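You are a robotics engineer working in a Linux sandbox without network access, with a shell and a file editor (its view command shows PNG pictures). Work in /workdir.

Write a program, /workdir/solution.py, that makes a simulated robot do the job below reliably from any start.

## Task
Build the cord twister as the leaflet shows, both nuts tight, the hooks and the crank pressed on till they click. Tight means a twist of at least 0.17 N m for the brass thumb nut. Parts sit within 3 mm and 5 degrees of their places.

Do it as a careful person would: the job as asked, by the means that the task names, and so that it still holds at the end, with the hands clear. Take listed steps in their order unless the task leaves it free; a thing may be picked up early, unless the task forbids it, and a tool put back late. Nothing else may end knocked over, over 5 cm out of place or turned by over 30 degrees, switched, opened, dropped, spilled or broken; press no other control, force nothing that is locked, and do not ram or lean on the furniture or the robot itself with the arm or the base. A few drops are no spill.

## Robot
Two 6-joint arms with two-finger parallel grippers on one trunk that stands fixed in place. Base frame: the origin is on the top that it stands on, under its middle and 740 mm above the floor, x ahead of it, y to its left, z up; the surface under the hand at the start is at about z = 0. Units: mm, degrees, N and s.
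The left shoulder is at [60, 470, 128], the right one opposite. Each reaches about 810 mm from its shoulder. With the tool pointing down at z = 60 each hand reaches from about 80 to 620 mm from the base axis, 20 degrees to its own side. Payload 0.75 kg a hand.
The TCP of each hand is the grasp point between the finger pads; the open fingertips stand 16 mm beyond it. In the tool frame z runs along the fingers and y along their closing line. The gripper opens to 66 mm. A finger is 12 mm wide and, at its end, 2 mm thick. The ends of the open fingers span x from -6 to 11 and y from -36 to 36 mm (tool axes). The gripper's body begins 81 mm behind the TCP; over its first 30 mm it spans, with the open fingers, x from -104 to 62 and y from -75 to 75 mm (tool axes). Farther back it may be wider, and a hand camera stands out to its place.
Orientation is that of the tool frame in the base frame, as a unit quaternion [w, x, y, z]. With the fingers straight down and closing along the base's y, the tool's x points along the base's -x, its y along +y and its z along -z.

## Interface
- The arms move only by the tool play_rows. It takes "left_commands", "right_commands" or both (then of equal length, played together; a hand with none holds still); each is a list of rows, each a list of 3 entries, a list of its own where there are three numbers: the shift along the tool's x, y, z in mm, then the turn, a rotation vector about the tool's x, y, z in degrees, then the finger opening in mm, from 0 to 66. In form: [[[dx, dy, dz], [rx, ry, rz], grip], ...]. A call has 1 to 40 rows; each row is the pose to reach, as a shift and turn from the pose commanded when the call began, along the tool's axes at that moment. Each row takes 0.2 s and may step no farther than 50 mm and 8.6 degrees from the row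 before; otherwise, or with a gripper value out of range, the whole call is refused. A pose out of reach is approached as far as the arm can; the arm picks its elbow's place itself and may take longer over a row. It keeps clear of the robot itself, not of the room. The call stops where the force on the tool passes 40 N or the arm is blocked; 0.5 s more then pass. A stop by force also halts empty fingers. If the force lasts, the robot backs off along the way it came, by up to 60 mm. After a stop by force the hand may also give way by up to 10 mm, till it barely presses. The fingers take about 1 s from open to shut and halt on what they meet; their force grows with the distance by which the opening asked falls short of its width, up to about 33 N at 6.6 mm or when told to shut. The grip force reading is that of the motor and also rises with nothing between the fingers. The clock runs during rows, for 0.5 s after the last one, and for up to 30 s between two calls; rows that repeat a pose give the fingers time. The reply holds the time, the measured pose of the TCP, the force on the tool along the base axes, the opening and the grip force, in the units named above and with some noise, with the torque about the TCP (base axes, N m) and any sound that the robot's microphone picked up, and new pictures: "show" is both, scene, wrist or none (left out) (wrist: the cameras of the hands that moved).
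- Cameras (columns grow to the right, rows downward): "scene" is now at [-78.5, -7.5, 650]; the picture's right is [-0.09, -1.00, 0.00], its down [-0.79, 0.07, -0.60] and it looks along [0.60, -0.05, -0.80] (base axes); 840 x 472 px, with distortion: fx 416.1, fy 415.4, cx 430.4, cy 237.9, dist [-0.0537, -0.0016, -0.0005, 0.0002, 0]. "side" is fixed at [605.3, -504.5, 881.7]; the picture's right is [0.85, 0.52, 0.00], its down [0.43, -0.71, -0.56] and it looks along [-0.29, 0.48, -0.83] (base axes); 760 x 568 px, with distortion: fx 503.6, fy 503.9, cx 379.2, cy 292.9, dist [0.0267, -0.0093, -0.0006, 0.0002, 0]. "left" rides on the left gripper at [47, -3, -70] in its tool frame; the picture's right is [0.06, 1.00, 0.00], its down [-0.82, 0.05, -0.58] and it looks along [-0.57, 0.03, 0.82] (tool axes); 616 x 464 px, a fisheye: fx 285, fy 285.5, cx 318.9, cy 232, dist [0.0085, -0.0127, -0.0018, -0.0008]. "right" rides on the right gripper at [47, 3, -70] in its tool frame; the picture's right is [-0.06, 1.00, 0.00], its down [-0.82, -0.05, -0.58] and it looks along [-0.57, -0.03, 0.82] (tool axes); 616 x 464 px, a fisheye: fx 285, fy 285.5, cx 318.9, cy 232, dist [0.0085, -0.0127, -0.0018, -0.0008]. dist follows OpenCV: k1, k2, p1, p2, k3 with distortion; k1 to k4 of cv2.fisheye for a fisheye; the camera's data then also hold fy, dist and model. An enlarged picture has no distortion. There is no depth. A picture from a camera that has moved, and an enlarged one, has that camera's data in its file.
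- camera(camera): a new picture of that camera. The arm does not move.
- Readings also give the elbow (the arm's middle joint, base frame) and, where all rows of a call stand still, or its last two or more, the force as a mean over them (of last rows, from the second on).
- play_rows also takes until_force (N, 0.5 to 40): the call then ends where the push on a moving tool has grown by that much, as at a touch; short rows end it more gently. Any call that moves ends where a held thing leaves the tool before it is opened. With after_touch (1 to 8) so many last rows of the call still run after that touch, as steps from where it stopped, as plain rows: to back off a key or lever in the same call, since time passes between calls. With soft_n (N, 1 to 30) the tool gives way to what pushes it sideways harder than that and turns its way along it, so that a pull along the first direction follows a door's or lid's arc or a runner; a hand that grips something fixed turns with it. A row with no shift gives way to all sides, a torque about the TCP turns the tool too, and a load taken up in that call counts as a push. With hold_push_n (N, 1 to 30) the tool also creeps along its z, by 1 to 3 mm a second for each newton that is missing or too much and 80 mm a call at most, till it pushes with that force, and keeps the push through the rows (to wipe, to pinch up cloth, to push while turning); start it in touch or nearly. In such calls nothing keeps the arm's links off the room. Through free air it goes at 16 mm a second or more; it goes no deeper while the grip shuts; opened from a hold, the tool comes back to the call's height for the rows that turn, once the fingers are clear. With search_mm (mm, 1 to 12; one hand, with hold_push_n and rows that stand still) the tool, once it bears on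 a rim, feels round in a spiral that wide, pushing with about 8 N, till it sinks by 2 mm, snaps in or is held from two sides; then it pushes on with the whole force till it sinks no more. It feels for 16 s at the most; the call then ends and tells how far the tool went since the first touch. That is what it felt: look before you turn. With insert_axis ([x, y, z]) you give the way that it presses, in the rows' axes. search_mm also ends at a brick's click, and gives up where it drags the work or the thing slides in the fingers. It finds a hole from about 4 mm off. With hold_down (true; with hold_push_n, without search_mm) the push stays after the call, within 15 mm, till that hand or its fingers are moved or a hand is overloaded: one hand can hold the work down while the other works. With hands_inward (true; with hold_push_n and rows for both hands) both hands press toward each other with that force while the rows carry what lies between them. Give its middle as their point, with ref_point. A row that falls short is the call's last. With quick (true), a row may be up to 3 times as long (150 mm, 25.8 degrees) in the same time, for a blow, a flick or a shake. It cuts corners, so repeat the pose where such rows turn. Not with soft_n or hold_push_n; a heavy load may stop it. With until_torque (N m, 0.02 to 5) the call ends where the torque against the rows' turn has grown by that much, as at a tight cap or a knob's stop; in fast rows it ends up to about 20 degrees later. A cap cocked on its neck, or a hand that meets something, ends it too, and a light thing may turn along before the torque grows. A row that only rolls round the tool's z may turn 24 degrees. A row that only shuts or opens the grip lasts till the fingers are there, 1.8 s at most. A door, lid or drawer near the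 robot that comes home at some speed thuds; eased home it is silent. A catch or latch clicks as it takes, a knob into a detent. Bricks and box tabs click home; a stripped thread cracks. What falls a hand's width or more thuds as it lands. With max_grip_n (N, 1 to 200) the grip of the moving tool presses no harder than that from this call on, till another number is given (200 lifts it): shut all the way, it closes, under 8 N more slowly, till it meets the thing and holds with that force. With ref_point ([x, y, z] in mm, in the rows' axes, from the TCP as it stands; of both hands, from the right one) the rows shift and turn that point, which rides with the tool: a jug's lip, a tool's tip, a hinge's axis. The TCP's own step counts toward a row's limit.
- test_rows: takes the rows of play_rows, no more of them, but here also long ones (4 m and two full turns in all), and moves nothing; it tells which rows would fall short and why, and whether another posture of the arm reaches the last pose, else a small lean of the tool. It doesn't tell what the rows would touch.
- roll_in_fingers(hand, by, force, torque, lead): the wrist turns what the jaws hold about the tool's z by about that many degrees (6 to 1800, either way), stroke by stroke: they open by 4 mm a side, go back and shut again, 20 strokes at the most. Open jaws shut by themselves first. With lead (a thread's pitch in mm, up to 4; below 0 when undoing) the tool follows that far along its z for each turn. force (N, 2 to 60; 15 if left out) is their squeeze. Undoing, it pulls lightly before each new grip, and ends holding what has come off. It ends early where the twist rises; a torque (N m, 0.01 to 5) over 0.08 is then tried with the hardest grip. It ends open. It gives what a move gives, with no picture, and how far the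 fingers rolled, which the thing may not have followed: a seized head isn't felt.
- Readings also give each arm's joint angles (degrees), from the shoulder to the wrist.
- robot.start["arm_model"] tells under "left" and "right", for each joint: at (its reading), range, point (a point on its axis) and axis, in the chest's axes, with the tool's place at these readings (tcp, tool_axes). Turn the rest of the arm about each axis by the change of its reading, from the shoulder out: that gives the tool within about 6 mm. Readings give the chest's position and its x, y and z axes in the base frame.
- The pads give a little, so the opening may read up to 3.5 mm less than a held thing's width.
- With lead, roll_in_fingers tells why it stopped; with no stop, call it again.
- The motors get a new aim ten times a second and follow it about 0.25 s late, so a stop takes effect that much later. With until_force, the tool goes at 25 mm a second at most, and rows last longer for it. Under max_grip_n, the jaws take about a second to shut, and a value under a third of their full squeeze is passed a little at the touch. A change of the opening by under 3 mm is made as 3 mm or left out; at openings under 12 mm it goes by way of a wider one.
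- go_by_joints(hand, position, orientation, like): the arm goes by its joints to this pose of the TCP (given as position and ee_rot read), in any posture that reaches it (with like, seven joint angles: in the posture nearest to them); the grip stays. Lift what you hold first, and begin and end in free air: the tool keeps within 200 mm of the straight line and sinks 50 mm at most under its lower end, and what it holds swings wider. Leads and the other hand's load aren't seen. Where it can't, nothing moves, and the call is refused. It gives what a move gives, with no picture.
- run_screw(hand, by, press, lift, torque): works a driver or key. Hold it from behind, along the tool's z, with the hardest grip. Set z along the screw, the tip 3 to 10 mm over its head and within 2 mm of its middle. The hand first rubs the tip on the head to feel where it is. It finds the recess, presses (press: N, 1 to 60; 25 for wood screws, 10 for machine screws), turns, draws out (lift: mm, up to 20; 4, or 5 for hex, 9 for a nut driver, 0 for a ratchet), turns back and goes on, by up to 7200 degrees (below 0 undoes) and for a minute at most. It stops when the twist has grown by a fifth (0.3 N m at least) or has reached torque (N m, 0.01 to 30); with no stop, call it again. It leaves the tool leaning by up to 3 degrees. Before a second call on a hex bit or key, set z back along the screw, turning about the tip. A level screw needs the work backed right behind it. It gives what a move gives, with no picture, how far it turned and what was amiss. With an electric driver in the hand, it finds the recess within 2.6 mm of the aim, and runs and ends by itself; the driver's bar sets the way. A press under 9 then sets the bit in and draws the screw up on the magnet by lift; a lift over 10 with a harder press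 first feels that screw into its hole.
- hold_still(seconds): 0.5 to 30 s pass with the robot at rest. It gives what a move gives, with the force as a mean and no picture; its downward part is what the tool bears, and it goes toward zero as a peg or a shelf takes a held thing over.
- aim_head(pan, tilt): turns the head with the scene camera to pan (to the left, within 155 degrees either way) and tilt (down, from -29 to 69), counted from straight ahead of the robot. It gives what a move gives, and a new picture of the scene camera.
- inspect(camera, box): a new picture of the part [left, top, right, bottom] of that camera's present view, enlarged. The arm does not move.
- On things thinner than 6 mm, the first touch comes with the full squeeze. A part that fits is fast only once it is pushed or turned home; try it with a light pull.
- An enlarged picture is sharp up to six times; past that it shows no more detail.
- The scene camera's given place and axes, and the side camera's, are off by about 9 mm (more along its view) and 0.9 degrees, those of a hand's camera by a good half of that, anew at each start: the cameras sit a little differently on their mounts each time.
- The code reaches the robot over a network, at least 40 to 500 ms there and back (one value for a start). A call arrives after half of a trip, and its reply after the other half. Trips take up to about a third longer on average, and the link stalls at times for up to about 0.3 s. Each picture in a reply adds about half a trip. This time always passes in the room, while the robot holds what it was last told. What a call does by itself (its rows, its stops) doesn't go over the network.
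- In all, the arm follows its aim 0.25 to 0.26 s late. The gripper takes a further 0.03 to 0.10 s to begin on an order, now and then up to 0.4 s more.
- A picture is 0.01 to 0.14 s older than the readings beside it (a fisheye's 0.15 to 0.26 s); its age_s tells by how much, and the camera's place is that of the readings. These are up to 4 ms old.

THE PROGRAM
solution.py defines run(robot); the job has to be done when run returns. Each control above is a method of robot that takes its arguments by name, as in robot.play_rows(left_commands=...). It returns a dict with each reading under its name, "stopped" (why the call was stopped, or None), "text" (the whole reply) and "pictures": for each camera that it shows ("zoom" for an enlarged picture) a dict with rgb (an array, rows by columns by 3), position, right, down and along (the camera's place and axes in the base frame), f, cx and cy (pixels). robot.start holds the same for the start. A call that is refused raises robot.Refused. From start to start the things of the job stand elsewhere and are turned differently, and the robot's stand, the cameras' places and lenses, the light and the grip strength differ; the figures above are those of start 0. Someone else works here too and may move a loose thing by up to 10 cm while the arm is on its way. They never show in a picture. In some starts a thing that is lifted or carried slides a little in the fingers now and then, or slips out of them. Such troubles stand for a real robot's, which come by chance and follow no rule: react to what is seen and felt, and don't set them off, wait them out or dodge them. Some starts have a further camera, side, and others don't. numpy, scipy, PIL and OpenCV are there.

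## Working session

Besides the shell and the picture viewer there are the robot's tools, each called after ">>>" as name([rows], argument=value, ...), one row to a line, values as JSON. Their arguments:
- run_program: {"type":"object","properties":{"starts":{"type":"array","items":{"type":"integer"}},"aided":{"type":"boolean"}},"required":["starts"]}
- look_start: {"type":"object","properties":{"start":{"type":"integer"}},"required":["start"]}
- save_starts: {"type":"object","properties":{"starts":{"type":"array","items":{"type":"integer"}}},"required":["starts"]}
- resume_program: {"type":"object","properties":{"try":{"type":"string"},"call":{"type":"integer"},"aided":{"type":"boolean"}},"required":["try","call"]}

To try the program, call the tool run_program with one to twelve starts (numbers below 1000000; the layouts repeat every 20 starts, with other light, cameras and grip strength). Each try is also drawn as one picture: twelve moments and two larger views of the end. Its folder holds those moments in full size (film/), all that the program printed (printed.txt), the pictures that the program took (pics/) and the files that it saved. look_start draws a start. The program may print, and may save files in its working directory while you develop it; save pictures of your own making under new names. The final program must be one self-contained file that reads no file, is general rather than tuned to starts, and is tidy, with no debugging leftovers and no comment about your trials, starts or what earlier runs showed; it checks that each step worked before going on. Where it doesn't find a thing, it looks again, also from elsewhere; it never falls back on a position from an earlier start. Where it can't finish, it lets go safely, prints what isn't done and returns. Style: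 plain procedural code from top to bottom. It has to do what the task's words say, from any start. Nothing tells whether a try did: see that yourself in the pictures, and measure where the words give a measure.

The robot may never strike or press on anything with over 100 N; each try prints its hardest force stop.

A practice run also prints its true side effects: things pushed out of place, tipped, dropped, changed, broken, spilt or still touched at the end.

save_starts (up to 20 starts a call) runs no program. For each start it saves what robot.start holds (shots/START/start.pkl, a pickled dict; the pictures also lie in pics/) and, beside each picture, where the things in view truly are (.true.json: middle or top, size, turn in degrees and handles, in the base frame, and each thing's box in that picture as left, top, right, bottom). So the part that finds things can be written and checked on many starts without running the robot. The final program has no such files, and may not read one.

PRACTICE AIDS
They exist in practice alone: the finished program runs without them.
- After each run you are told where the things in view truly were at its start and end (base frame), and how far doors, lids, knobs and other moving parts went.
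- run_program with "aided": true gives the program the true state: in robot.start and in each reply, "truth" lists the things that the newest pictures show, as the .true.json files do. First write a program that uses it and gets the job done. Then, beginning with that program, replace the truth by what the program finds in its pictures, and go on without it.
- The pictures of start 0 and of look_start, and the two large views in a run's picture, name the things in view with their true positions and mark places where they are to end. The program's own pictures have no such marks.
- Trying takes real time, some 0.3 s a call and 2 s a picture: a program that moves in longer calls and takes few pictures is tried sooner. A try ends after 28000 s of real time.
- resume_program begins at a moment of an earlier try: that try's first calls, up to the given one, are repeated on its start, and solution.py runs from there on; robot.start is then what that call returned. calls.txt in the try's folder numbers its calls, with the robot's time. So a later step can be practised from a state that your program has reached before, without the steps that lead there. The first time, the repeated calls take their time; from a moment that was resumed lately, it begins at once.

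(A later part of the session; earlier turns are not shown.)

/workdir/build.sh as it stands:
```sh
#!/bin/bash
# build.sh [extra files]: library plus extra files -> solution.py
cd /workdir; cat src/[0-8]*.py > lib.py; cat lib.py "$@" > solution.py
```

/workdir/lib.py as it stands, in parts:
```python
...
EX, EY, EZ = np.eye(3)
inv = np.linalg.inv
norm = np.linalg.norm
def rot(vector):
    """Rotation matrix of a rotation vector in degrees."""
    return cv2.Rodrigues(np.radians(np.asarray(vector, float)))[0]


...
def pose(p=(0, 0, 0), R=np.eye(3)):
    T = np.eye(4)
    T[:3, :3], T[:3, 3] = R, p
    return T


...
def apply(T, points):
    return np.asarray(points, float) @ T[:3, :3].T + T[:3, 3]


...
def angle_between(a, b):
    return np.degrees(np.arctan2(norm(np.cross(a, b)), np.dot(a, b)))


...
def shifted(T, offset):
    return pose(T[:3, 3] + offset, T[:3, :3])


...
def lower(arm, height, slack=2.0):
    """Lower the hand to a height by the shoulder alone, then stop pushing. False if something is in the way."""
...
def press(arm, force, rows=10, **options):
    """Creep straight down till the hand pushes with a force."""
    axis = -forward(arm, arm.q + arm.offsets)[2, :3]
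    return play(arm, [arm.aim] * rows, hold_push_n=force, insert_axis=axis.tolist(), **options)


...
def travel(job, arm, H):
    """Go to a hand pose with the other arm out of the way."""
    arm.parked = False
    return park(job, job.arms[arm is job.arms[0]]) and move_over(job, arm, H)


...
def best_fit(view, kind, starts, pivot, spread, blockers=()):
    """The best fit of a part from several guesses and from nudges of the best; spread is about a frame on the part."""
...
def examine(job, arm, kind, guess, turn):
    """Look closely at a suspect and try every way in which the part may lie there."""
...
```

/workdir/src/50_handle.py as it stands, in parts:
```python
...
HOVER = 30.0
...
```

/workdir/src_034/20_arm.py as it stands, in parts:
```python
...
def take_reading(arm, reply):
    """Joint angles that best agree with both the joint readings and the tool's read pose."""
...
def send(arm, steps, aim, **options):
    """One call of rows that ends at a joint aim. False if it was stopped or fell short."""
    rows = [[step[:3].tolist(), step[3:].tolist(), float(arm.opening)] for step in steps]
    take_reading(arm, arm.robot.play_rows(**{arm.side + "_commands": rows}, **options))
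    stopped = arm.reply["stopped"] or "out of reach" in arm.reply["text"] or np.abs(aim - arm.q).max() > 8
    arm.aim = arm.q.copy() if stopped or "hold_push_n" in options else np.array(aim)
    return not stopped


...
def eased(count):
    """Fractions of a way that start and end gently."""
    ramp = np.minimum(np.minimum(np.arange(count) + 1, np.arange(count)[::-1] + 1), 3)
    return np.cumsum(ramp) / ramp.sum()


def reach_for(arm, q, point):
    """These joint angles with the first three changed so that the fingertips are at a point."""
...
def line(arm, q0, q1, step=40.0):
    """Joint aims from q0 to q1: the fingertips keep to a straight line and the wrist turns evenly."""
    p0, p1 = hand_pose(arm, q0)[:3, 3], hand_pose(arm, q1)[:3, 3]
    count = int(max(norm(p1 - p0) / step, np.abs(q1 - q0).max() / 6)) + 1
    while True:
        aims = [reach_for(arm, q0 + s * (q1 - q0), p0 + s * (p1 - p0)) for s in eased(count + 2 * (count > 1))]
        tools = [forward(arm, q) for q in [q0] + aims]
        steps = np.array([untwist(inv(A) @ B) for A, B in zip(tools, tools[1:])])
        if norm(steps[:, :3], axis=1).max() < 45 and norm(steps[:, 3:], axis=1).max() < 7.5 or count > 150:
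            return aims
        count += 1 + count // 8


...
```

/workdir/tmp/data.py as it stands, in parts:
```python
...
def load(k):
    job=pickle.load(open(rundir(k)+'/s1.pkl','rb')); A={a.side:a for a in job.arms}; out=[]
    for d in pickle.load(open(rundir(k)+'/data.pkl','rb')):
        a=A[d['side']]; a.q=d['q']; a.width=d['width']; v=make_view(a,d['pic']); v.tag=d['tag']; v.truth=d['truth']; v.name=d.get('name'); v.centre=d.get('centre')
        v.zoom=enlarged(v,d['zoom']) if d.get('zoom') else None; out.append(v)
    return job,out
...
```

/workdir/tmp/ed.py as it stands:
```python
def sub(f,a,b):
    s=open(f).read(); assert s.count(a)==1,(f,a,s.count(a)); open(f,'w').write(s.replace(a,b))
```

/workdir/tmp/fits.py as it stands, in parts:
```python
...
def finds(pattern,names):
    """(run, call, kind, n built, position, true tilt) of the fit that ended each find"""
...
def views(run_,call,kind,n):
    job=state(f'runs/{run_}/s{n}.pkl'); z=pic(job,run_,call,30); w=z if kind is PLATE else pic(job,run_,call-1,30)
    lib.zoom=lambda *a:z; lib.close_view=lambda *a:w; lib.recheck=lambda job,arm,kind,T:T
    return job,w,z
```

```bash
cd /workdir && cat src/50_handle.py src/60_fasten.py src/70_build.py src/90_main.py
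```

```text
# ---------------------------------------------------------------- choosing a grasp

PITCHES = (0, 10, -10, 20, -20, 30, -30, 38, -38, 45, -45, 52)
HOVER = 30.0


def hand_round(kind, T, closing, pitch):
    """The hand pose that closes on a part along a line: level if that is nearly so, and off the table."""
    slope = 90 - angle_between(closing, EZ)
    R = rot(unit(np.cross(closing, EZ)) * (slope - np.clip(slope, -7, 7))) @ downward(heading(closing) + 90, pitch)
    room = (apply(T, kind.grip)[2] - abs(R[2, 1]) * kind.opening / 2) / -R[2, 2]
    return pose(apply(T, kind.grip), R) @ pose(EZ * np.clip(room, 1, kind.depth))


def grasps(job, kind, T, tried=(), steep=False):
    """The arms and hand poses that can take a part as it lies, after their costs, the cheapest first.
    Litter under the fingers and earlier tries count against a pose."""
    columns, options = obstacles(job), []
    lines = kind.lines or [rot(EZ * way) @ EY for way in heading(T[2]) + np.arange(0, 360, 15)]
    for closing in np.array(lines) @ T[:3, :3].T:
        slope = abs(90 - angle_between(closing, EZ))
        for pitch in PITCHES if slope < (50 if steep else 25 if kind.lines else 7) else ():
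            G = hand_round(kind, T, closing, pitch)
            across, along = np.abs(apply(inv(flat_pose(*G[:3, 3], heading(closing))), job.litter).T[:2])
            littered = (ramp(across, kind.opening / 2 + 6, kind.opening / 2) * ramp(along, 14, 7)).sum()
            distrust = sum(15 * (G[:3, 1] @ F[:3, 1]) ** 8 + 3 * (G[:3, 2] @ F[:3, 2]) ** 60
                           for F in tried if norm(G[:3, 3] - F[:3, 3]) < 20)
            cost = slope / 3 + (abs(pitch) + angle_between(G[:3, 2], -T[:3, 2])) / 15 + 6 * np.tanh(littered / 30) + distrust
            options += [(cost + pose_cost(job, arm, G, kind.opening, columns), arm, G)
                        for arm in job.arms if joint_margin(arm, shifted(G, 10 * EZ)) > 0]
    return sorted((option for option in options if np.isfinite(option[0])), key=lambda option: option[0])


def best_target(job, arm, kind, held, targets):
    """Of these poses for a held part, the one that suits the arm best, after its cost."""
    columns, options = obstacles(job), []
    for T in targets:
        H = T @ inv(held)
        if H[2, 2] < -0.45 and H[2, 0] > -0.72:
            slant = 10 * max(0, -0.2 - H[2, 0]) + 100 * max(0, 0.6 + H[2, 2], -0.62 - H[2, 0])
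            cost = pose_cost(job, arm, H, kind.width + 10, columns) + slant
            options.append((cost + (np.isfinite(cost) and 0.7 * max(0, 8 - joint_margin(arm, shifted(H, HOVER * EZ)))), T))
    return min(options, key=lambda option: option[0], default=(np.inf, None))


def plan_move(job, kind, T, options, targets, limit=np.inf):
    """Which of these grasps best brings a part from T to one of the targets; its cost is infinite if none beats the limit."""
    plan = SimpleNamespace(cost=np.inf, kind=kind, targets=targets)
    for cost, arm, G in options:
        if cost < limit:
            cost += best_target(job, arm, kind, inv(G) @ T, targets)[0]
        if cost < limit:
            limit, plan.cost, plan.arm, plan.grasp = cost, cost, arm, G
    return plan


def free_spots(job, arm):
    """Bare places on the table or the board on an arm's side, the barest and handiest first."""
    middle = np.array([280, 190 * arm.sign, 3])
    grid = level_grid(middle - 200, middle + 170, 3, 2)
    view = look_at(job, arm, middle, 330, 180)
    if view is None:
        return []
    unseen = from_above(view, "any", grid)[1] == 0
    taken = unseen | off_table(grid) | (np.abs(apply(inv(job.bed), grid)[..., :2]) < (160, 90)).all(2)
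    cost = cv2.blur(np.maximum(clutter(view, grid), taken).astype(np.float32), (41, 41)) + norm(grid - middle, axis=2) / 8000
    spots = []
    while len(spots) < 6 and (not spots or cost.min() < 0.15):
        spots.append(grid[np.unravel_index(cost.argmin(), cost.shape)])
        cost[norm(grid - spots[-1], axis=2) < 60] = 1
    return spots


def ways_down(kind, T, spot):
    """Ways to lay a part down at a spot: the pose in which it settles, and those in which it may be let go.
    A nut that lies upside down is turned over by way of its side."""
    if kind.seat == CLICKED:
        level_axis = turn_onto(T[:3, 2], unit(T[:3, 2] * [1, 1, 0] + 1e-6 * EX)) @ T[:3, :3]
        rests = [pose(spot + 8 * EZ, rot(EZ * way) @ level_axis) @ pose(-np.array(kind.grip)) for way in range(0, 360, 20)]
        return [(laid, [laid]) for laid in rests]
    if kind is NUT and T[2, 2] < -0.5:
        return [(pose(spot + 13 * EZ, R), [pose(spot + 13 * EZ, R @ rot(EY * 8) @ rot(EZ * way)) for way in range(0, 360, 15)])
                for R in LYING]
    return [(pose(spot), [pose(spot + EZ * tilt / 3, rot(EZ * way) @ rot(EY * tilt) @ rot(EZ * (side - heading(T[2]))))
                          for way in range(0, 360, 30) for side in (0, 180)]) for tilt in (0, 15, 30, 40)]


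def plan_way(job, kind, T, targets, tried):
    """The move straight to the targets if that is easy; else perhaps one that lays the part down for an easier one."""
    best = plan_move(job, kind, T, grasps(job, kind, T, tried), targets)
    easy = 60 if kind is PLATE else 24 if kind.seat == CLICKED else 12
    if best.cost < easy:
        return best
    holds = [kind] + [SimpleNamespace(**dict(vars(kind), grip=grip, depth=depth, lines=lines, width=width, opening=width + 11))
                      for grip, depth, lines, width in SPARE_HOLDS[kind.name]]
    options = [grasps(job, hold, T, tried, steep=True) for hold in holds]
    for spot in (spot for arm in sorted(job.arms, key=lambda arm: -arm.sign * T[1, 3]) for spot in free_spots(job, arm)):
        for settled, rests in ways_down(kind, T, spot):
            onward = 3 + angle_between(settled[:3, 2], rests[0][:3, 2]) / 3
            onward += plan_move(job, kind, settled, grasps(job, kind, settled), targets, best.cost - onward).cost
            for rank, hold in enumerate(holds if onward < best.cost else ()):
                plan = plan_move(job, hold, T, options[rank], rests, best.cost - onward)
                plan.cost += onward + 3 * rank
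                best = min(best, plan, key=lambda option: option.cost)
        if best.targets is not targets and best.cost < easy + 6:
            break
    return best


# ---------------------------------------------------------------- taking and placing

def let_go(arm):
    set_opening(arm, arm.width + 11)
    arm.load = None
    lift(arm, HOVER)


def reach_round(job, arm, kind, T, G, opening):
    """Bring the open fingers round a part, after a last look from above it. Gives its pose, or None if it has gone."""
    set_opening(arm, opening, 1)
    if not travel(job, arm, shifted(G, HOVER * EZ)):
        return None
    fit = track(closer(look(arm), kind, apply(T, kind.middle)), kind.shape, T,
                spread_about(T, pose(apply(T, kind.grip)), (2.5, 2.5, 1.2, 3, 3, 3)), (7, 5, 3, 2, 1.5, 1))
    if fit.support < 0.45:
        return None
    G = shifted(G, apply(fit.pose, kind.grip) - apply(T, kind.grip))
    line_up(arm, G, apply(T, np.vstack(hull(kind)))[:, 2].max() - G[2, 3] + 12, 0.8)
    lower(arm, G[2, 3], 1.0)
    return fit.pose


def pick(job, arm, kind, T, G):
    T = reach_round(job, arm, kind, T, G, kind.opening)
    if T is None:
        return False
    close_fingers(arm)
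    held = inv(hand_pose(arm)) @ T
    closing = held[1, :3] * (EZ if abs(held[1, 2]) > 0.7 else 1 - EZ)
    squared = turn_onto(held[:3, :3] @ unit(closing), EY) @ held[:3, :3]
    arm.load = SimpleNamespace(kind=kind, held=pose(apply(held, kind.grip) * [1, 0, 1], squared) @ pose(-np.array(kind.grip)))
    if not (holding(arm) and lift(arm, HOVER) and holding(arm)):
        let_go(arm)
    return holding(arm)


def sight_load(arm, view):
    """Measure how the part sits in the fingers; it can slide between the pads and turn about their line.
    A hook and the crank are seen end on, which tells nothing of their place along their axis."""
    kind, held, hand = arm.load.kind, arm.load.held, hand_pose(arm, view.q)
    view = closer(view, kind, apply(hand @ held, kind.middle))
    pivot = pose(kind.grip, rot(EZ * (heading(held[1]) - 90)))
    spread = (3, 0.3, 2.5, 1, 3, 1.5) if kind is PLATE else (2.5, 0.3, 0.03 if kind.seat == CLICKED else 2.5, 1, 7, 6)
    for turns, least in (([0], 0.6), (range(-60, 61, 15), 0.4)):
        fit = best_fit(view, kind, [hand @ held @ pivot @ pose(R=rot(EY * turn)) @ inv(pivot) for turn in turns], pivot, spread)
        if fit.support > least:
            arm.load.held = inv(hand) @ fit.pose
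            break


def carried(arm):
    return hand_pose(arm) @ arm.load.held


def aim_at_pin(job, arm, seat):
    """Line a held part up over its pin, by looks at both. Gives the hand's pose at which they meet, or None."""
    kind, H = arm.load.kind, None
    for _ in range(4):
        view = look(arm)
        if not holding(arm):
            return None
        sight_load(arm, view)
        bed = follow_bed(job, view, [apply(carried(arm), piece) for piece in hull(kind)])
        if bed is None:
            seek_bed(job, arm)
            return None
        goal = shifted(bed @ seat, (kind.entry - kind.seat) * EZ)
        if kind.seat > POST_TOP:
            goal = goal @ flat_pose(0, 0, 0, heading((inv(goal) @ carried(arm))[:, 0]))
        bores = apply(arm.load.held, [(*p, 0) for p in (POSTS if kind is PLATE else [(0, 0)])])
        before, H = H, goal @ inv(arm.load.held)
        if angle_between(H[:3, 2], hand_pose(arm)[:3, 2]) > 12:
            return None
        if before is not None and lined_up(arm, H, bores, 0.9):
            break
        line_up(arm, H, 12, 0.9 if kind is PLATE else 0.6, bores)
    return H


def on_pin(job, kind, T, pin, within=3.5):
    """Whether a part at T sits on its pin, as far down as it goes without force."""
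    local = inv(job.bed) @ T
    highest = kind.entry - 3.5 if kind.seat > POST_TOP else kind.seat + 4.2
    return (norm(local[:2, 3] - pin) < within and local[2, 3] < highest and angle_between(local[:3, 2], EZ) < 12
            and (kind is not PLATE or abs(heading(local[:, 0])) < 3))


def put_on(job, arm, seats):
    """Slide a held part onto its pin, in whichever of the seats' turns suits the arm; it is let go only there."""
    kind = arm.load.kind
    for attempt in range(5):
        if not holding(arm):
            return False
        cost, target = best_target(job, arm, kind, arm.load.held, [job.bed @ seat for seat in seats])
        if not np.isfinite(cost):
            return False
        seat = inv(job.bed) @ target
        if not travel(job, arm, shifted(target @ inv(arm.load.held), (kind.entry - kind.seat + HOVER) * EZ)):
            continue
        H = aim_at_pin(job, arm, seat)
        if H is None:
            continue
        lower(arm, H[2, 3] - 3)
        for search in ({}, {"search_mm": 4}):
            press(arm, 5, **search)
            if not holding(arm):
                return False
            if on_pin(job, kind, carried(arm), seat[:2, 3], 11):
                return True
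        if not lift(arm, HOVER):
            return True
    return False


def lay_down(job, arm, rests):
    """Lower a held part gently onto the table."""
    cost, T = best_target(job, arm, arm.load.kind, arm.load.held, rests)
    if np.isfinite(cost) and travel(job, arm, shifted(T @ inv(arm.load.held), 20 * EZ)):
        press(arm, 2)


# ---------------------------------------------------------------- screwing down and pressing home

PITCH = 1.0
SCREWING_HEIGHT = 45.0
ON_AXIS = np.array([-3.0, 0, -5])
TIGHT = 0.27  # N m as read: the 0.17 that is asked for, the wrist's own friction and a margin


def from_the_top(job, point, yaws, opening):
    """The arm and the hand pose, as upright as the reach allows, that best bring the fingertips to a point."""
    columns, options = obstacles(job), []
    for arm in job.arms:
        sideways = unit(np.cross(point - arm.points[1], EZ))
        for yaw in yaws:
            for lean in (0, 4, 8, 12, 16, 22):
                H = pose(point, rot(sideways * lean) @ downward(yaw))
                options.append((pose_cost(job, arm, H, opening, columns) + lean / 2 - joints_for(arm, H)[2] / 100, arm, H))
    cost, arm, H = min(options, key=lambda option: option[0])
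    return (arm, H) if np.isfinite(cost) else (None, None)


def stroke_span(job, arm, q):
    """The widest span of the last joint in which the fingers stay level and the hand stays clear."""
    columns, spans = obstacles(job), [[]]
    for angle in range(-155, 156, 10):
        turned = np.r_[q[:5], angle]
        if abs(hand_pose(arm, turned)[2, 1]) < 0.15 and clearance(job, arm, turned, NUT.opening, columns) > 0:
            spans[-1].append(angle)
        else:
            spans.append([])
    span = max(spans, key=len) or [q[5]]
    return span[0], span[-1]


def centre_on(arm, point):
    """Bring the last joint's axis over a nut's middle, the fingertips low on its knurl but clear of the plate.
    False if the hand has to come anew."""
    def miss(q):
        H = hand_pose(arm, q)
        return np.r_[(apply(H, ON_AXIS) - point)[:2], H[2, 3] - SCREWING_HEIGHT]

    def off_height():
        return not SCREWING_HEIGHT - 3.5 < hand_pose(arm)[2, 3] < max(SCREWING_HEIGHT + 2.5, point[2])

    for _ in range(4):
        if norm(miss(arm.q)[:2]) < 4 and (off_height() or norm(miss(arm.q)[:2]) > 0.7):
            steps = np.eye(6)[[1, 3, 4] if off_height() else [3, 4]]
            slopes = np.array([miss(arm.q + step) - miss(arm.q) for step in steps]).T[:len(steps)]
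            trim = np.linalg.solve(slopes, -miss(arm.q)[:len(steps)]) @ steps
            wobble(arm, arm.aim + 0.75 * trim, WRIST_DITHER - 0.7 * SHOULDER * off_height(), 8)
    return norm(miss(arm.q)[:2]) < 1.5 and not off_height()


def wrench(arm):
    """Turn a gripped nut on in small steps. True once it bears the twist, or the pads slip at nearly that."""
    twists = [0.0]
    for _ in range(14):
        if not roll(arm, 2, 2) or abs(arm.width - NUT.width) > 2:
            break
        rest(arm)
        twists.append(arm.reply[arm.side + "_ft_torque"][2])
        if twists[-1] > TIGHT or min(twists[-3:]) > 0.85 * TIGHT:
            return True
    return False


def screw(arm, T, low, high):
    """Turn a nut stroke by stroke till two grips in a row find it tight. Gives its pose, and whether they did."""
    tight = False
    for _ in range(40):
        roll(arm, low - arm.aim[5], 22)
        fit = best_fit(closer(look(arm), NUT, apply(T, NUT.middle)), NUT, [T], pose(NUT.middle), (2.5, 2.5, 1.5, 1, 1, 6))
        if fit.support < 0.5:
            break
        T = flat_pose(*fit.pose[:3, 3], heading(fit.pose[:, 0]))
        if not centre_on(arm, apply(fit.pose, NUT.grip)):
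            break
        close_fingers(arm)
        if abs(arm.width - NUT.width) > 2:
            break
        start, before = arm.q[5], tight
        tight = (before or not roll(arm, high - 15 - arm.aim[5], 7.5, until_torque=0.15)) and wrench(arm)
        T = T @ flat_pose(0, 0, PITCH * (start - arm.q[5]) / 360, start - arm.q[5])
        set_opening(arm, NUT.opening, 2)
        if tight and before:
            return T, True
    return T, False


def tighten(job, T, post):
    """Screw a nut down till it is tight on the plate."""
    for _ in range(20):
        arm, H = from_the_top(job, np.r_[T[:2, 3], SCREWING_HEIGHT], range(0, 360, 15), NUT.opening)
        if arm is None:
            return False
        q = joints_for(arm, H)
        low, high = stroke_span(job, arm, q)
        G = pose(H[:3, 3] - ON_AXIS[2] * EZ, hand_pose(arm, np.r_[q[:5], low])[:3, :3]) @ pose(-ON_AXIS)
        seen, tight = reach_round(job, arm, NUT, T, G, NUT.opening), False
        if seen is not None:
            T, tight = screw(arm, seen, low, high)
            let_go(arm)
        T = recheck(job, arm, NUT, T)
        if T is None or not on_pin(job, NUT, T, post):
            return False
        if tight and T[2, 3] < PLATE_TOP + 2.5:
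            return True
    return False


def press_home(job, kind, T, pin):
    """Push on the top face of a hook or of the crank's hub, a fingertip on each side of its middle, till it clicks."""
    for _ in range(4):
        if any(arm.clicked for arm in job.arms):
            return True
        arm, H = from_the_top(job, apply(T, 24 * EZ), heading(T[:, 0]) + np.array([90, 270]), 18)
        if arm is None:
            return False
        if reach_round(job, arm, kind, T, H, 18) is not None:
            set_opening(arm, 5, 5)
            for force in (10, 16, 22, 27, 30):
                if not arm.clicked:
                    press(arm, force)
            lift(arm, 3)
            let_go(arm)
        T = recheck(job, arm, kind, T)
        if T is None or not on_pin(job, kind, T, pin):
            return False
    return any(arm.clicked for arm in job.arms)


# ---------------------------------------------------------------- building

def seats_for(job, kind, pin):
    """The poses that a part may take on its pin, in the bed's frame; a gear's teeth fall between its neighbours'."""
    if kind.seat == WASHER_TOP:
        turns = np.arange(0, 360, kind.period) + (15 if kind is WHITE_GEAR else 0)
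    else:
        turns = [0] if kind is PLATE else range(0, 360, 15)
    return [flat_pose(*pin, kind.seat, turn) for turn in turns]


def bring(job, kind, pin, hint):
    """Get a part onto its pin, whatever happens to it on the way. Gives its pose there, or None."""
    seats, arm = seats_for(job, kind, pin), job.arms[kind.seat > WASHER_TOP]
    T, tried = None, []
    for _ in range(10):
        if T is None:
            T = find(job, kind, arm, hint)
        if T is None or on_pin(job, kind, T, pin):
            return T
        targets = [job.bed @ seat for seat in seats]
        plan = plan_way(job, kind, T, targets, tried)
        if not np.isfinite(plan.cost):
            return None
        arm, hint = plan.arm, T[:3, 3]
        tried.append(plan.grasp)
        if not pick(job, arm, plan.kind, T, plan.grasp):
            T = None
            continue
        if plan.targets is not targets:
            lay_down(job, arm, plan.targets)
        elif not put_on(job, arm, seats) and holding(arm):
            lay_down(job, arm, [T])
        T, placed = carried(arm), holding(arm)
        hint = T[:3, 3]
        let_go(arm)
        T = recheck(job, arm, kind, T) if placed else None


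def install(job, kind, pin):
    """One part, from finding it to its last turn or click."""
    hint = None
    for _ in range(3):
        for arm in job.arms:
            arm.clicked = False
        T = bring(job, kind, pin, hint)
        if T is None:
            return False
        hint = T[:3, 3]
        if tighten(job, T, pin) if kind is NUT else kind.seat != CLICKED or press_home(job, kind, T, pin):
            turn = heading((inv(job.bed) @ T)[:, 0]) if kind is CRANK else 0
            job.built.append((kind, flat_pose(*pin, PLATE_TOP if kind is NUT else kind.seat, turn)))
            return True
    return False


LEAFLET = [(kind, pin) for kind, pins in ((WHITE_GEAR, WHITE_PINS), (ORANGE_GEAR, HOOK_PINS), (BLACK_GEAR, [CRANK_PIN]),
                                          (PLATE, [(0, 0)]), (NUT, POSTS), (HOOK, HOOK_PINS), (CRANK, [CRANK_PIN]))
           for pin in pins]


def withdraw(job):
    """Put down whatever is still held and draw both hands back from the work."""
    for arm in job.arms:
        if holding(arm):
            lay_down(job, arm, [pose(spot, rot(EZ * way) @ carried(arm)[:3, :3])
                                for spot in free_spots(job, arm) for way in range(0, 360, 30)])
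        if arm.opening < 10:
            let_go(arm)
    for arm in job.arms:
        park(job, arm)


def run(robot):
    job = SimpleNamespace(arms=[make_arm(robot, side) for side in ("left", "right")],
                          sightings=[], beds=[], bed=None, built=[], depth=470.0, litter=np.zeros((0, 3)))
    try:
        if calibrate(job):
            for kind, pin in LEAFLET:
                if not install(job, kind, pin):
                    break
        else:
            print("The cord twister's bed was not found.")
    except robot.Refused as refusal:
        print("The robot refused a call:", refusal)
    withdraw(job)
    undone = [kind.name for kind, _ in LEAFLET[len(job.built):]]
    print("Not done: " + ", ".join(undone) if undone else "The cord twister is built.")
```

```bash
cd /workdir && cat tmp/fits.py tmp/run.py tmp/ed.py tmp/v.py; cat dev/log.py dev/trace.py dev/real.py dev/t16.py; ls runs | tail -40; df -h . | tail -1
```

```text
from run import *
import re,lib
K={k.name:k for k in (WHITE_GEAR,ORANGE_GEAR,BLACK_GEAR,PLATE,NUT,HOOK,CRANK)}
def finds(pattern,names):
    """(run, call, kind, n built, position, true tilt) of the fit that ended each find"""
    out=[]
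    for f in sorted(glob.glob(f'runs/{pattern}/trace.txt')):
        n=0; last=None
        for l in open(f):
            m=re.search(r'STATE s(\d+)',l)
            if m: n=int(m[1])
            m=re.match(r'\[(\d+) \d+\] +fit_part ([a-z ]+) s(\S+) n\d+ \[([^\]]+)\] t(\d+) h(\S+).*true t(\d+)',l)
            if m: last=m
            if re.search(r'\] +find ',l) and 'None' not in l and last and last[2] in names:
                out.append((f.split('/')[1],int(last[1]),K[last[2]],n,np.array(last[4].split(),float),int(last[7])))
    return out
def views(run_,call,kind,n):
    job=state(f'runs/{run_}/s{n}.pkl'); z=pic(job,run_,call,30); w=z if kind is PLATE else pic(job,run_,call-1,30)
    lib.zoom=lambda *a:z; lib.close_view=lambda *a:w; lib.recheck=lambda job,arm,kind,T:T
    return job,w,z
from dbg import *
import pickle,json,glob,os
def state(path):
    job=pickle.load(open(path,'rb')); K={k.name:k for k in (WHITE_GEAR,ORANGE_GEAR,BLACK_GEAR,PLATE,NUT,HOOK,CRANK)}
    job.built=[(K[k.name],T) for k,T in job.built]; job.litter=np.zeros((0,3)); return job
def files(run):
    fs=sorted((f for f in glob.glob(f'runs/{run}/pics/*.png') if int(os.path.basename(f).split('_')[0])>0),key=lambda f:int(os.path.basename(f).split('_')[0]))
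    calls=[int(l.split()[0]) for l in open(f'runs/{run}/calls.txt') if l.split()[-1] in('camera','inspect')]
    return dict(zip(calls[::-1],fs[::-1]))
def pic(job,run,n,width=66):
    F=files(run); n=max(k for k in F if k<=n); f=F[n]; side=os.path.basename(f)[:-4].split('_')[1]
    p=json.load(open(f[:-4]+'.json')); p['rgb']=cv2.imread(f)[...,::-1]
    if side=='zoom': return enlarged(pic(job,run,n-1,width),p)
    a={a.side:a for a in job.arms}[side]; a.q=inverse(a,given_camera_pose(p)@inv(a.given_mount)); a.width=width
    return make_view(a,p)
def sub(f,a,b):
    s=open(f).read(); assert s.count(a)==1,(f,a,s.count(a)); open(f,'w').write(s.replace(a,b))
from run import *
import sys
ims=[]
for spec in sys.argv[1:]:
    run_,n=spec.split('@'); F=files(run_); n=max(k for k in F if k<=int(n)); im=cv2.imread(F[n]); im=cv2.resize(im,(int(480*im.shape[1]/im.shape[0]),480),interpolation=cv2.INTER_AREA)
    c=np.zeros((480,520,3),np.uint8); w=min(520,im.shape[1]); o=(im.shape[1]-w)//2; c[:,:w]=im[:,o:o+w]
    cv2.putText(c,f'{run_[4:]}@{n}',(5,20),0,0.6,(0,0,255),2); ims.append(c)
while len(ims)%3: ims.append(ims[0]*0)
cv2.imwrite('tmp/m.png',np.vstack([np.hstack(ims[k:k+3]) for k in range(0,len(ims),3)]))

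# ---- development harness
import pickle as _pickle, sys as _sys, traceback as _tb
np.set_printoptions(precision=1, suppress=True, linewidth=200)
class Logger:
    def __init__(s, robot):
        s._r = robot; s.start = robot.start; s.Refused = robot.Refused; s.log = [("start", {}, robot.start)]; s.n = 0; s.truth = robot.start.get("truth")
    def __getattr__(s, name):
        f = getattr(s._r, name)
        def call(**k):
            r = f(**k); s.n += 1; s.log.append((name, k, r))
            if r.get("truth"): s.truth = r["truth"]
            return r
        return call
    def save(s):
        _pickle.dump(s.log, open("log.pkl", "wb"))
def run(robot):
    robot = Logger(robot)
    try: main(robot)
    except Exception: print(_tb.format_exc()[-700:]); say(_tb.format_exc())
    robot.save()
def thing(robot,name,k=0): return [t for t in robot.start["truth"] if name in t["name"]][k]
def txt(arm): return arm.reply["text"].split("time_s")[0].strip()[:400]
def save_state(job,name):
    r=job.arms[0].robot
    for a in job.arms: a.robot=None
    _pickle.dump(job,open(name,"wb"))
    for a in job.arms: a.robot=r
    say("STATE",name,"at call",r.n)
def load_state(robot,path):
    job=_pickle.load(open(path,"rb"))
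    for a in job.arms: a.robot=robot
    return job
def zoom_at(arm,view,p,size=40):
    c=apply(inv(camera_pose(view)),p); uv=pixels(view.lens,c); h=max(52,size/2/norm(c)*285)
    b=[int(max(uv[0]-h,0)),int(max(uv[1]-h,0)),int(min(uv[0]+h,615)),int(min(uv[1]+h,463))]
    return arm.robot.inspect(camera=arm.side,box=b)["pictures"]["zoom"]
def P(arm,label,H=None):
    h=hand_pose(arm); print(label,"z%.1f"%h[2,3],"" if H is None else "d%s"%(h[:3,3]-H[:3,3]),"F",arm.force,"w",arm.width,txt(arm))
def near(robot,name,p):
    t=min((t for t in robot.truth if name in t["name"]),key=lambda t:norm(np.array(t["centre"][:2])-p[:2])); return t["centre"],t["yaw"],t["tilt"]
def lying(p,yaw,roll,c): return pose(p,rot(EZ*yaw)@rot(EY*90)@rot(EZ*roll))@pose(-np.array(c))
def snd(arm):
    t=arm.reply["text"]; return [l for l in t.split("\n") if not l.startswith(("left_","right_","chest","head","time_s"))]

# ---- tracing
import time as _time
_R=[None]; _depth=[0]
def say(*a):
    with open("trace.txt","a") as f: print("[%d %.0f]"%(_R[0].n,_time.time()-_T0)+" "*_depth[0],*a,file=f)
_T0=_time.time()
def fmt(T): return "None" if T is None else "%s t%.0f h%.0f"%(T[:3,3],angle_between(T[:3,2],EZ),heading(T[:,0]) if T[2,2]>.7 else heading(T[:,2]))
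C0={"white gear":((0,0,6),"white"),"orange gear":((0,0,17),"orange"),"black gear":((0,0,17),"black gear"),"thumb nut":((0,0,7),"nut"),"hook":((0,0,19.3),"red hook"),"crank":((14,0,20),"crank"),"cover plate":((4,0,3),"plate")}
def terr(kind,T):
    r=_R[0]
    if T is None or not r.truth: return ""
    c=apply(T,C0[kind.name][0]); ts=[t for t in r.truth if C0[kind.name][1] in t["name"]]
    if not ts: return "true: unseen"
    t=min(ts,key=lambda t:norm(np.array(t["centre"])-c))
    return "| err %s true t%s y%s"%(c-np.array(t["centre"]),t["tilt"],t["yaw"])
def traced(name,show):
    f=globals()[name]
    def g(*a,**k):
        _depth[0]+=1
        try: r=f(*a,**k)
        finally: _depth[0]-=1
        s=show(r,*a,**k)
        if s is not None: say(name,s)
        return r
    globals()[name]=g
_last={}; _seen={}
_bf=best_fit
def best_fit(*a,**k):
    _last["fit"]=_bf(*a,**k); _last.setdefault("fits",[]).append(_last["fit"]); return _last["fit"]
_tk=track
def track(*a,**k):
    _last["track"]=_tk(*a,**k); return _last["track"]
def sc(f): return "s%.2f n%d"%(f.support,f.count)
_fp=fit_part
def fit_part(job,v,kind,*g):
    _last["fits"]=[]; r=_fp(job,v,kind,*g); f=max(_last["fits"],key=lambda f:f.score)
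    say("fit_part %s %s %s %s"%(kind.name,sc(f),fmt(f.pose),terr(kind,f.pose))); return r
traced("find",lambda r,job,kind,*a:"%s %s"%(kind.name,fmt(r)))
def pl(r): return "none" if r is None or not np.isfinite(r.cost) else "%s%.1f %s yaw%.0f pitch%.0f q%s"%("HOLD%g "%r.kind.width if r.kind.grip!=KINDS[r.kind.name].grip else "",r.cost,r.arm.side,heading(r.grasp[:,1])+90,-np.degrees(np.arcsin(r.grasp[2,0])),joints_for(r.arm,r.grasp).round())
traced("plan_way",lambda r,job,kind,T,targets,tried:pl(r)+(" RELAY to "+fmt(r.targets[0]) if r.targets is not targets else ""))
traced("free_spots",lambda r,*a:[s[:2].tolist() for s in r])
traced("reach_round",lambda r,job,arm,kind,T,G,o:"%s moved %s grip-in-hand %s F%s"%(sc(_last["track"]),None if r is None else apply(r,kind.grip)-apply(T,kind.grip),None if r is None else apply(inv(hand_pose(arm))@r,kind.grip),arm.force))
traced("pick",lambda r,job,arm,*a:"%s w%.1f"%(r,arm.width))
_sl=sight_load
def sight_load(arm,view):
    b=arm.load.held; _sl(arm,view); k=arm.load.kind
    say("load",sc(_last["fit"]),apply(arm.load.held,k.grip),"turn",rotvec(arm.load.held[:3,:3]@b[:3,:3].T),fmt(carried(arm)),terr(k,carried(arm)))
_fb=follow_bed
def follow_bed(job,view,blockers=()):
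    b=job.bed; r=_fb(job,view,blockers); f=_last["track"]
    d=untwist(inv(b)@f.pose)
    if f.support<.85 or f.count<100 or norm(d[:2])>1.2: say("bed",sc(f),d)
    return r
traced("press",lambda r,arm,force,*a,**k:"%s %s F%s %s"%(force,fmt(carried(arm)) if arm.load else hand_pose(arm)[:3,3],arm.force,txt(arm)))
traced("lower",lambda r,arm,h,*a:"%s off %.1f"%(r,hand_pose(arm)[2,3]-h) if arm.load or not r else None)
_pl=play
def play(arm,aims,**o):
    r=_pl(arm,aims,**o)
    if len(aims) and not o and np.abs(arm.aim-aims[-1]).max()>.01: say("   >> cut short",arm.side,arm.q.round(),(arm.q-aims[-1]).round(1))
    return r
_lk=look
def look(arm):
    v=_lk(arm)
    if np.abs(arm.q-arm.aim).max()>1.8: say("   >> lag",arm.side,arm.q.round(),(arm.q-arm.aim).round(1))
    return v
def tnut(p):
    ts=[t for t in _R[0].truth or [] if "nut" in t["name"]]
    return ts and (lambda t:(t["centre"],t["yaw"],t["tilt"]))(min(ts,key=lambda t:norm(np.array(t["centre"][:2])-p[:2])))
traced("roll",lambda r,arm,a,step,**o:"%s q6 %.0f z%.1f w%.1f tq %s"%(r,arm.q[5],hand_pose(arm)[2,3],arm.width,arm.reply[arm.side+"_ft_torque"][2]) if o else None)
traced("tighten",lambda r,job,T,post:"==== %s %s"%(r,tnut(T[:3,3])))
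traced("press_home",lambda r,job,kind,*a:"==== %s"%r)
traced("from_the_top",lambda r,*a:r[0] and "%s lean %.0f %s"%(r[0].side,angle_between(r[1][:3,2],-EZ),joints_for(*r).round()))
traced("centre_on",lambda r,arm,p:"%s %s nut z%.1f in-hand %s z%.1f"%(r,sc(_last["fit"]),p[2]-9,apply(inv(hand_pose(arm)),p)-ON_AXIS,hand_pose(arm)[2,3]))
_rs=rest
def rest(arm):
    _rs(arm); _last.setdefault("tq",[]).append(arm.reply[arm.side+"_ft_torque"][2])
_wr=wrench
def wrench(arm):
    _last["tq"]=[]; r=_wr(arm); say("wrench",r,_last["tq"],"w",arm.width,tnut(hand_pose(arm)[:3,3])); return r
traced("stroke_span",lambda r,*a:r)
traced("put_on",lambda r,*a:r)
traced("seek_bed",lambda r,*a:r)
traced("bring",lambda r,job,kind,pin,hint:"==== %s %s"%(kind.name,None if r is None else fmt(inv(job.bed)@r)))
class Logger(Logger):
    def __init__(s,robot): super().__init__(robot); _R[0]=s
    def __getattr__(s,name):
        f=getattr(s._r,name)
        def call(**k):
            r=f(**k); s.n+=1
            if r.get("truth"):
                s.truth=r["truth"]
                for t in s.truth:
                    if t["name"].endswith(("bed","board","leaflet")):
                        key=(t["name"],t["centre"][1]>0 and "board" in t["name"]); now=np.r_[t["centre"][:2],t["yaw"]*2]; was=_seen.setdefault(key,now)
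                        if norm(now-was)>2.5: say("!! MOVED",t["name"],now-was); _seen[key]=now
            odd=[l for l in r["text"].split("\n") if l and not l.startswith(("left_","right_","chest","head","time_s","left joints","right joints","stops so far")) and "so far" not in l] if name not in("camera","inspect") else []
            if odd: say("   >>",name," / ".join(odd)[:260])
            return r
        return call
    def save(s): pass
def new_job(robot):
    return SimpleNamespace(arms=[make_arm(robot,s) for s in ("left","right")],sightings=[],beds=[],bed=None,built=[],depth=470.0)
KINDS={k.name:k for k in (WHITE_GEAR,ORANGE_GEAR,BLACK_GEAR,PLATE,NUT,HOOK,CRANK)}
_ls=load_state
def load_state(robot,path):
    job=_ls(robot,path)
    for a in job.arms:
        if not hasattr(a,"senses"):
            a.senses=np.r_[np.ones(5),np.sign(a.axes[5]@a.home[:3,2])]; a.axes=a.axes*a.senses[:,None]
            a.q=a.q*a.senses; a.aim=a.aim*a.senses; a.offsets=a.offsets*a.senses
            for s in job.sightings:
                if s.arm is a: s.q=s.q*a.senses
    job.built=[(KINDS[k.name],T) for k,T in job.built]; job.litter=np.zeros((0,3)); return job
main=run
_cal=calibrate
def calibrate(job):
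    ok=_cal(job); say("cal",ok,len(job.sightings),len(job.beds),ok and untwist(job.bed)[[0,1,5]]); save_state(job,"s0.pkl"); return ok
_ins=install
def install(job,kind,pin):
    ok=_ins(job,kind,pin)
    if ok: save_state(job,"s%d.pkl"%len(job.built))
    return ok
030_start0
031_start0
032_start1
032_start10
032_start11
032_start2
032_start4
032_start5
032_start6
032_start7
032_start8
032_start9
033_start21
033_start22
033_start30
033_start31
033_start32
033_start33
033_start34
033_start35
033_start36
033_start37
034_start20
034_start23
034_start24
034_start38
034_start39
034_start41
034_start42
034_start51
034_start52
034_start56
035_start25
035_start26
035_start27
035_start28
035_start29
035_start30
035_start38
035_start39
/dev/vda        252G  5.6G   76G   7% /
```

```bash
cd /workdir && cp -r src src_035 && cat > tmp/e1.py <<'EOF'
exec(open('tmp/ed.py').read())
sub('src/50_handle.py','''    if np.isfinite(cost) and travel(job, arm, shifted(T @ inv(arm.load.held), 20 * EZ)):
        press(arm, 2)
''','''    if np.isfinite(cost) and travel(job, arm, shifted(T @ inv(arm.load.held), HOVER * EZ)):
        lower(arm, (T @ inv(arm.load.held))[2, 3] + 4)
        press(arm, 4)
''')
sub('src/20_arm.py','''    """One call of rows that ends at a joint aim. False if it was stopped or fell short."""
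    rows = [[step[:3].tolist(), step[3:].tolist(), float(arm.opening)] for step in steps]
    take_reading(arm, arm.robot.play_rows(**{arm.side + "_commands": rows}, **options))
''','''    """One call of rows that ends at a joint aim. False if it was refused or stopped, or fell short."""
    rows = [[step[:3].tolist(), step[3:].tolist(), float(arm.opening)] for step in steps]
    try:
        take_reading(arm, arm.robot.play_rows(**{arm.side + "_commands": rows}, **options))
    except arm.robot.Refused:
        return False
''')
sub('src/20_arm.py','''    """Joint aims from q0 to q1: the fingertips keep to a straight line and the wrist turns evenly."""
''','''    """Joint aims from q0 to q1: the wrist turns evenly and the fingertips keep to a straight line where they can."""
''')
sub('src/20_arm.py','''        aims = [reach_for(arm, q0 + s * (q1 - q0), p0 + s * (p1 - p0)) for s in eased(count + 2 * (count > 1))]
''','''        shares = eased(count + 2 * (count > 1))
        aims = [q0 + s * (q1 - q0) for s in shares]
        if count < 100:
            aims = [reach_for(arm, q, p0 + s * (p1 - p0)) for q, s in zip(aims, shares)]
''')
sub('src/20_arm.py',''' < 7.5 or count > 150:''',''' < 7.5:''')
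EOF
python3 tmp/e1.py && ./build.sh && cat > tmp/nutf.py <<'EOF'
from fits import *
import time
for run_,call,kind,n,p,tilt in finds('03[345]_*',['thumb nut']):
    if tilt<30 and not run_.startswith('034'): continue
    try: job,w,z=views(run_,call,kind,n)
    except Exception as e: print(run_,call,e); continue
    res=[]
    def bf(*a,_f=lib.best_fit,**k):
        r=_f(*a,**k); res.append((r,a)); return r
    o=lib.best_fit; lib.best_fit=bf
    T=lib.examine(job,w.arm,kind,pose(p),0); lib.best_fit=o
    if not res: print(run_,call,'no suspects'); continue
    f,a=max(res,key=lambda r:r[0].score)
    g=lib.best_fit(z,kind,[f.pose@pose(kind.middle,rot(180*ax))@pose(-np.array(kind.middle)) for ax in (EX,EY)],*a[3:])
    print(run_,call,'true',tilt,'| t%.0f z%.0f s%.2f n%d sc%.1f'%(angle_between(f.pose[:3,2],EZ),apply(f.pose,kind.middle)[2],f.support,f.count,f.score),'| t%.0f z%.0f s%.2f n%d sc%.1f'%(angle_between(g.pose[:3,2],EZ),apply(g.pose,kind.middle)[2],g.support,g.count,g.score),flush=True)
EOF
time ./py tmp/nutf.py
```

```text
033_start22 378 true 47 | t47 z13 s0.91 n208 sc132.6 | t133 z12 s0.62 n177 sc84.5
033_start34 576 true 180 | t180 z11 s0.79 n303 sc171.9 | t0 z10 s0.87 n234 sc141.8
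034_start20 359 true 0 | t0 z15 s0.95 n260 sc171.7 | t169 z11 s0.63 n195 sc101.5
034_start20 510 true 0 | t0 z16 s0.95 n266 sc178.4 | t170 z12 s0.62 n191 sc96.8
034_start23 381 true 26 | t26 z12 s0.92 n236 sc154.9 | t154 z12 s0.69 n237 sc129.2
034_start23 525 true 0 | t0 z15 s0.90 n242 sc152.6 | t170 z11 s0.60 n183 sc87.4
034_start24 371 true 0 | t0 z14 s0.82 n244 sc141.7 | t180 z15 s0.60 n244 sc111.0
034_start24 568 true 0 | t0 z8 s0.84 n217 sc134.0 | t173 z7 s0.56 n199 sc91.7
034_start41 382 true 0 | t1 z14 s0.90 n236 sc143.3 | t169 z10 s0.63 n191 sc94.7
034_start41 681 true 0 | t0 z14 s0.90 n239 sc152.3 | t170 z10 s0.61 n186 sc88.4
034_start41 693 true 0 | t0 z14 s0.88 n231 sc142.7 | t169 z10 s0.65 n199 sc96.0
034_start41 756 true 0 | t0 z53 s0.81 n251 sc149.0 | t180 z53 s0.62 n259 sc123.1
034_start42 407 true 47 | t47 z12 s0.92 n207 sc134.5 | t133 z12 s0.64 n176 sc87.4
034_start42 562 true 0 | t1 z15 s0.88 n265 sc157.7 | t170 z11 s0.61 n205 sc97.5
034_start42 585 true 0 | t0 z15 s0.89 n236 sc144.2 | t171 z11 s0.62 n189 sc94.9
034_start51 370 true 0 | t0 z15 s0.88 n238 sc143.3 | t169 z11 s0.60 n184 sc87.5
034_start51 527 true 0 | t0 z16 s0.89 n240 sc147.3 | t169 z11 s0.60 n184 sc89.0
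034_start52 380 true 0 | t0 z15 s0.85 n231 sc133.1 | t169 z10 s0.60 n185 sc85.9
034_start52 556 true 0 | t0 z11 s0.94 n246 sc166.2 | t179 z11 s0.70 n230 sc130.5
034_start56 386 true 0 | t0 z17 s0.86 n230 sc143.2 | t170 z12 s0.61 n168 sc82.7
034_start56 537 true 0 | t0 z16 s0.85 n228 sc133.2 | t170 z11 s0.60 n184 sc84.9
035_start25 516 true 180 | t179 z11 s0.71 n250 sc135.5 | t0 z11 s0.82 n213 sc128.3
035_start26 541 true 179 | t179 z6 s0.80 n263 sc149.4 | t0 z6 s0.78 n192 sc111.0
035_start26 589 true 180 | t179 z6 s0.79 n283 sc169.8 | t0 z6 s0.79 n209 sc125.6
035_start28 567 true 164 | t165 z9 s0.87 n271 sc175.5 | t16 z9 s0.89 n221 sc143.7
035_start28 667 true 37 | t37 z12 s0.90 n208 sc132.4 | t143 z12 s0.65 n190 sc95.8
035_start28 693 true 180 | t179 z6 s0.78 n281 sc166.2 | t0 z6 s0.87 n226 sc140.7
035_start28 746 true 90 | t88 z12 s0.68 n125 sc57.9 | t90 z12 s0.74 n119 sc59.2
035_start29 563 true 180 | t180 z12 s0.76 n267 sc151.1 | t0 z12 s0.80 n206 sc120.4
035_start29 674 true 90 | t91 z18 s0.89 n80 sc52.1 | t97 z20 s0.78 n47 sc28.0
035_start30 623 true 90 | t110 z12 s0.86 n66 sc42.7 | t85 z12 s0.67 n48 sc25.6
035_start38 495 true 180 | t179 z7 s0.81 n266 sc160.9 | t0 z7 s0.82 n216 sc132.1
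035_start38 541 true 90 | t90 z14 s0.90 n90 sc57.4 | t119 z14 s0.69 n71 sc38.4
035_start38 588 true 90 | t85 z13 s0.62 n131 sc57.2 | t90 z15 s0.88 n157 sc92.9
035_start38 708 true 180 | t179 z7 s0.81 n221 sc119.1 | t1 z7 s0.76 n172 sc89.5
035_start38 733 true 180 | t180 z9 s0.83 n288 sc182.4 | t0 z9 s0.88 n229 sc150.1
035_start39 620 true 164 | t164 z15 s0.78 n280 sc166.2 | t16 z15 s0.86 n225 sc141.3
real	9m11.654s
user	9m11.303s
sys	0m0.362s
```

```bash
cd /workdir && cat > tmp/mins.py <<'EOF'
import re,glob,collections,numpy as np
D=collections.defaultdict(list)
for f in sorted(glob.glob('runs/03[345]_*/trace.txt')):
    for l in open(f):
        m=re.match(r'\[(\d+) \d+\] +fit_part ([a-z ]+) s(\S+) n(\d+) \[([^\]]+)\] t(\d+) h(\S+) (.*)',l)
        if m:
            e=re.search(r'err \[([^\]]+)\]',m[8]); err=np.linalg.norm(np.array(e[1].split(),float)) if e else 999
            s,n=float(m[3]),int(m[4]); D[m[2],err<8].append((round(n*(1-.3/max(s,.01))),s,n,f.split('/')[1][2:].replace('start',''),int(m[1]),round(err)))
for k in sorted(D):
    if k[1]: print(k,len(D[k]),'low score',sorted(D[k])[:5],'\n     low supp',sorted(D[k],key=lambda r:r[1])[:5])
    else: print(k,len(D[k]),'high supp',sorted(D[k],key=lambda r:-r[1])[:6])
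EOF
python3 tmp/mins.py
```

```text
('black gear', np.False_) 4 high supp [(272, 0.89, 410, '5_28', 404, 10), (264, 0.88, 400, '5_39', 388, 8), (256, 0.87, 390, '4_39', 290, 8), (231, 0.79, 373, '4_23', 339, 11)]
('black gear', np.True_) 58 low score [(141, 0.68, 253, '5_27', 842, 6), (163, 0.73, 277, '5_28', 432, 6), (177, 0.77, 290, '3_22', 294, 2), (199, 0.81, 316, '4_42', 354, 2), (200, 0.86, 307, '3_30', 336, 5)] 
     low supp [(141, 0.68, 253, '5_27', 842, 6), (163, 0.73, 277, '5_28', 432, 6), (177, 0.77, 290, '3_22', 294, 2), (205, 0.81, 325, '3_36', 362, 2), (225, 0.81, 357, '3_37', 317, 4)]
('cover plate', np.False_) 8 high supp [(175, 0.97, 254, '3_21', 322, 8), (152, 0.97, 220, '5_27', 879, 9), (171, 0.97, 248, '5_38', 406, 11), (189, 0.97, 274, '5_38', 429, 9), (174, 0.96, 253, '5_26', 444, 8), (170, 0.95, 249, '5_28', 498, 153)]
('cover plate', np.True_) 57 low score [(119, 0.88, 181, '3_33', 391, 7), (127, 0.9, 190, '3_33', 429, 8), (129, 0.9, 194, '3_33', 364, 7), (134, 0.91, 200, '5_29', 528, 4), (139, 0.92, 206, '4_52', 372, 4)] 
     low supp [(148, 0.86, 228, '4_20', 352, 4), (119, 0.88, 181, '3_33', 391, 7), (157, 0.9, 236, '3_30', 373, 7), (129, 0.9, 194, '3_33', 364, 7), (127, 0.9, 190, '3_33', 429, 8)]
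('crank', np.False_) 69 high supp [(7, 1.0, 10, '5_38', 1117, 123), (75, 0.97, 108, '4_23', 967, 10), (99, 0.97, 143, '5_27', 1416, 9), (76, 0.97, 110, '5_27', 1476, 8), (99, 0.96, 144, '4_23', 933, 9), (100, 0.95, 146, '5_27', 1389, 9)]
('crank', np.True_) 91 low score [(27, 0.5, 67, '5_39', 1143, 6), (55, 0.67, 100, '5_39', 1042, 5), (58, 0.7, 101, '5_39', 1038, 5), (58, 0.91, 87, '3_35', 953, 5), (61, 0.71, 106, '3_30', 995, 5)] 
     low supp [(27, 0.5, 67, '5_39', 1143, 6), (55, 0.67, 100, '5_39', 1042, 5), (64, 0.69, 113, '3_35', 869, 3), (63, 0.7, 111, '4_56', 1006, 3), (65, 0.7, 114, '5_30', 977, 3)]
('hook', np.False_) 43 high supp [(82, 0.94, 120, '5_27', 1348, 8), (97, 0.94, 143, '5_38', 1001, 8), (85, 0.93, 126, '5_27', 1276, 11), (90, 0.92, 133, '4_51', 922, 8), (90, 0.92, 134, '4_51', 976, 8), (85, 0.91, 127, '5_27', 1089, 9)]
('hook', np.True_) 249 low score [(52, 0.64, 98, '3_36', 922, 3), (58, 0.73, 99, '3_21', 765, 4), (59, 0.73, 101, '5_30', 906, 5), (61, 0.7, 107, '4_56', 898, 3), (62, 0.69, 109, '3_31', 809, 8)] 
     low supp [(52, 0.64, 98, '3_36', 922, 3), (62, 0.69, 109, '3_31', 809, 8), (63, 0.69, 111, '3_36', 945, 3), (63, 0.7, 110, '3_21', 830, 3), (77, 0.7, 135, '3_31', 754, 7)]
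('orange gear', np.False_) 23 high supp [(286, 0.99, 411, '5_28', 202, 11), (293, 0.99, 421, '5_28', 242, 9), (291, 0.99, 417, '5_28', 367, 8), (274, 0.97, 396, '4_23', 270, 8), (283, 0.97, 409, '5_28', 319, 8), (221, 0.96, 321, '3_31', 205, 8)]
('orange gear', np.True_) 163 low score [(95, 0.86, 146, '5_30', 351, 5), (105, 0.81, 167, '5_30', 347, 5), (128, 0.81, 204, '5_28', 270, 7), (132, 0.8, 211, '5_29', 272, 1), (137, 0.83, 214, '5_39', 255, 7)] 
     low supp [(132, 0.8, 211, '5_29', 272, 1), (128, 0.81, 204, '5_28', 270, 7), (105, 0.81, 167, '5_30', 347, 5), (213, 0.83, 334, '3_37', 305, 1), (211, 0.83, 331, '4_52', 294, 3)]
('thumb nut', np.False_) 58 high supp [(64, 0.94, 94, '5_38', 541, 8), (159, 0.92, 236, '4_23', 381, 8), (61, 0.92, 91, '5_38', 588, 9), (160, 0.91, 238, '4_23', 413, 10), (179, 0.9, 269, '4_23', 517, 9), (161, 0.89, 243, '5_27', 1001, 9)]
('thumb nut', np.True_) 169 low score [(38, 0.89, 57, '5_30', 623, 5), (41, 0.9, 62, '5_39', 661, 5), (53, 0.89, 80, '5_29', 674, 2), (67, 0.67, 122, '5_28', 746, 5), (101, 0.82, 159, '5_39', 584, 5)] 
     low supp [(67, 0.67, 122, '5_28', 746, 5), (120, 0.75, 200, '4_41', 880, 4), (140, 0.76, 231, '3_21', 420, 4), (123, 0.76, 203, '3_21', 561, 4), (139, 0.76, 229, '3_37', 610, 2)]
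('white gear', np.False_) 85 high supp [(162, 1.0, 231, '5_27', 79, 9), (174, 0.99, 249, '4_23', 81, 9), (165, 0.99, 237, '5_28', 161, 12), (164, 0.98, 236, '4_38', 125, 9), (171, 0.98, 247, '5_28', 79, 9), (162, 0.98, 233, '5_38', 81, 9)]
('white gear', np.True_) 117 low score [(-20, 0.22, 56, '4_38', 314, 7), (111, 0.69, 197, '4_38', 328, 6), (111, 0.75, 185, '5_25', 124, 2), (123, 0.81, 195, '4_38', 332, 6), (133, 0.82, 209, '5_25', 181, 2)] 
     low supp [(-20, 0.22, 56, '4_38', 314, 7), (111, 0.69, 197, '4_38', 328, 6), (111, 0.75, 185, '5_25', 124, 2), (123, 0.81, 195, '4_38', 332, 6), (133, 0.82, 209, '5_25', 181, 2)]
```

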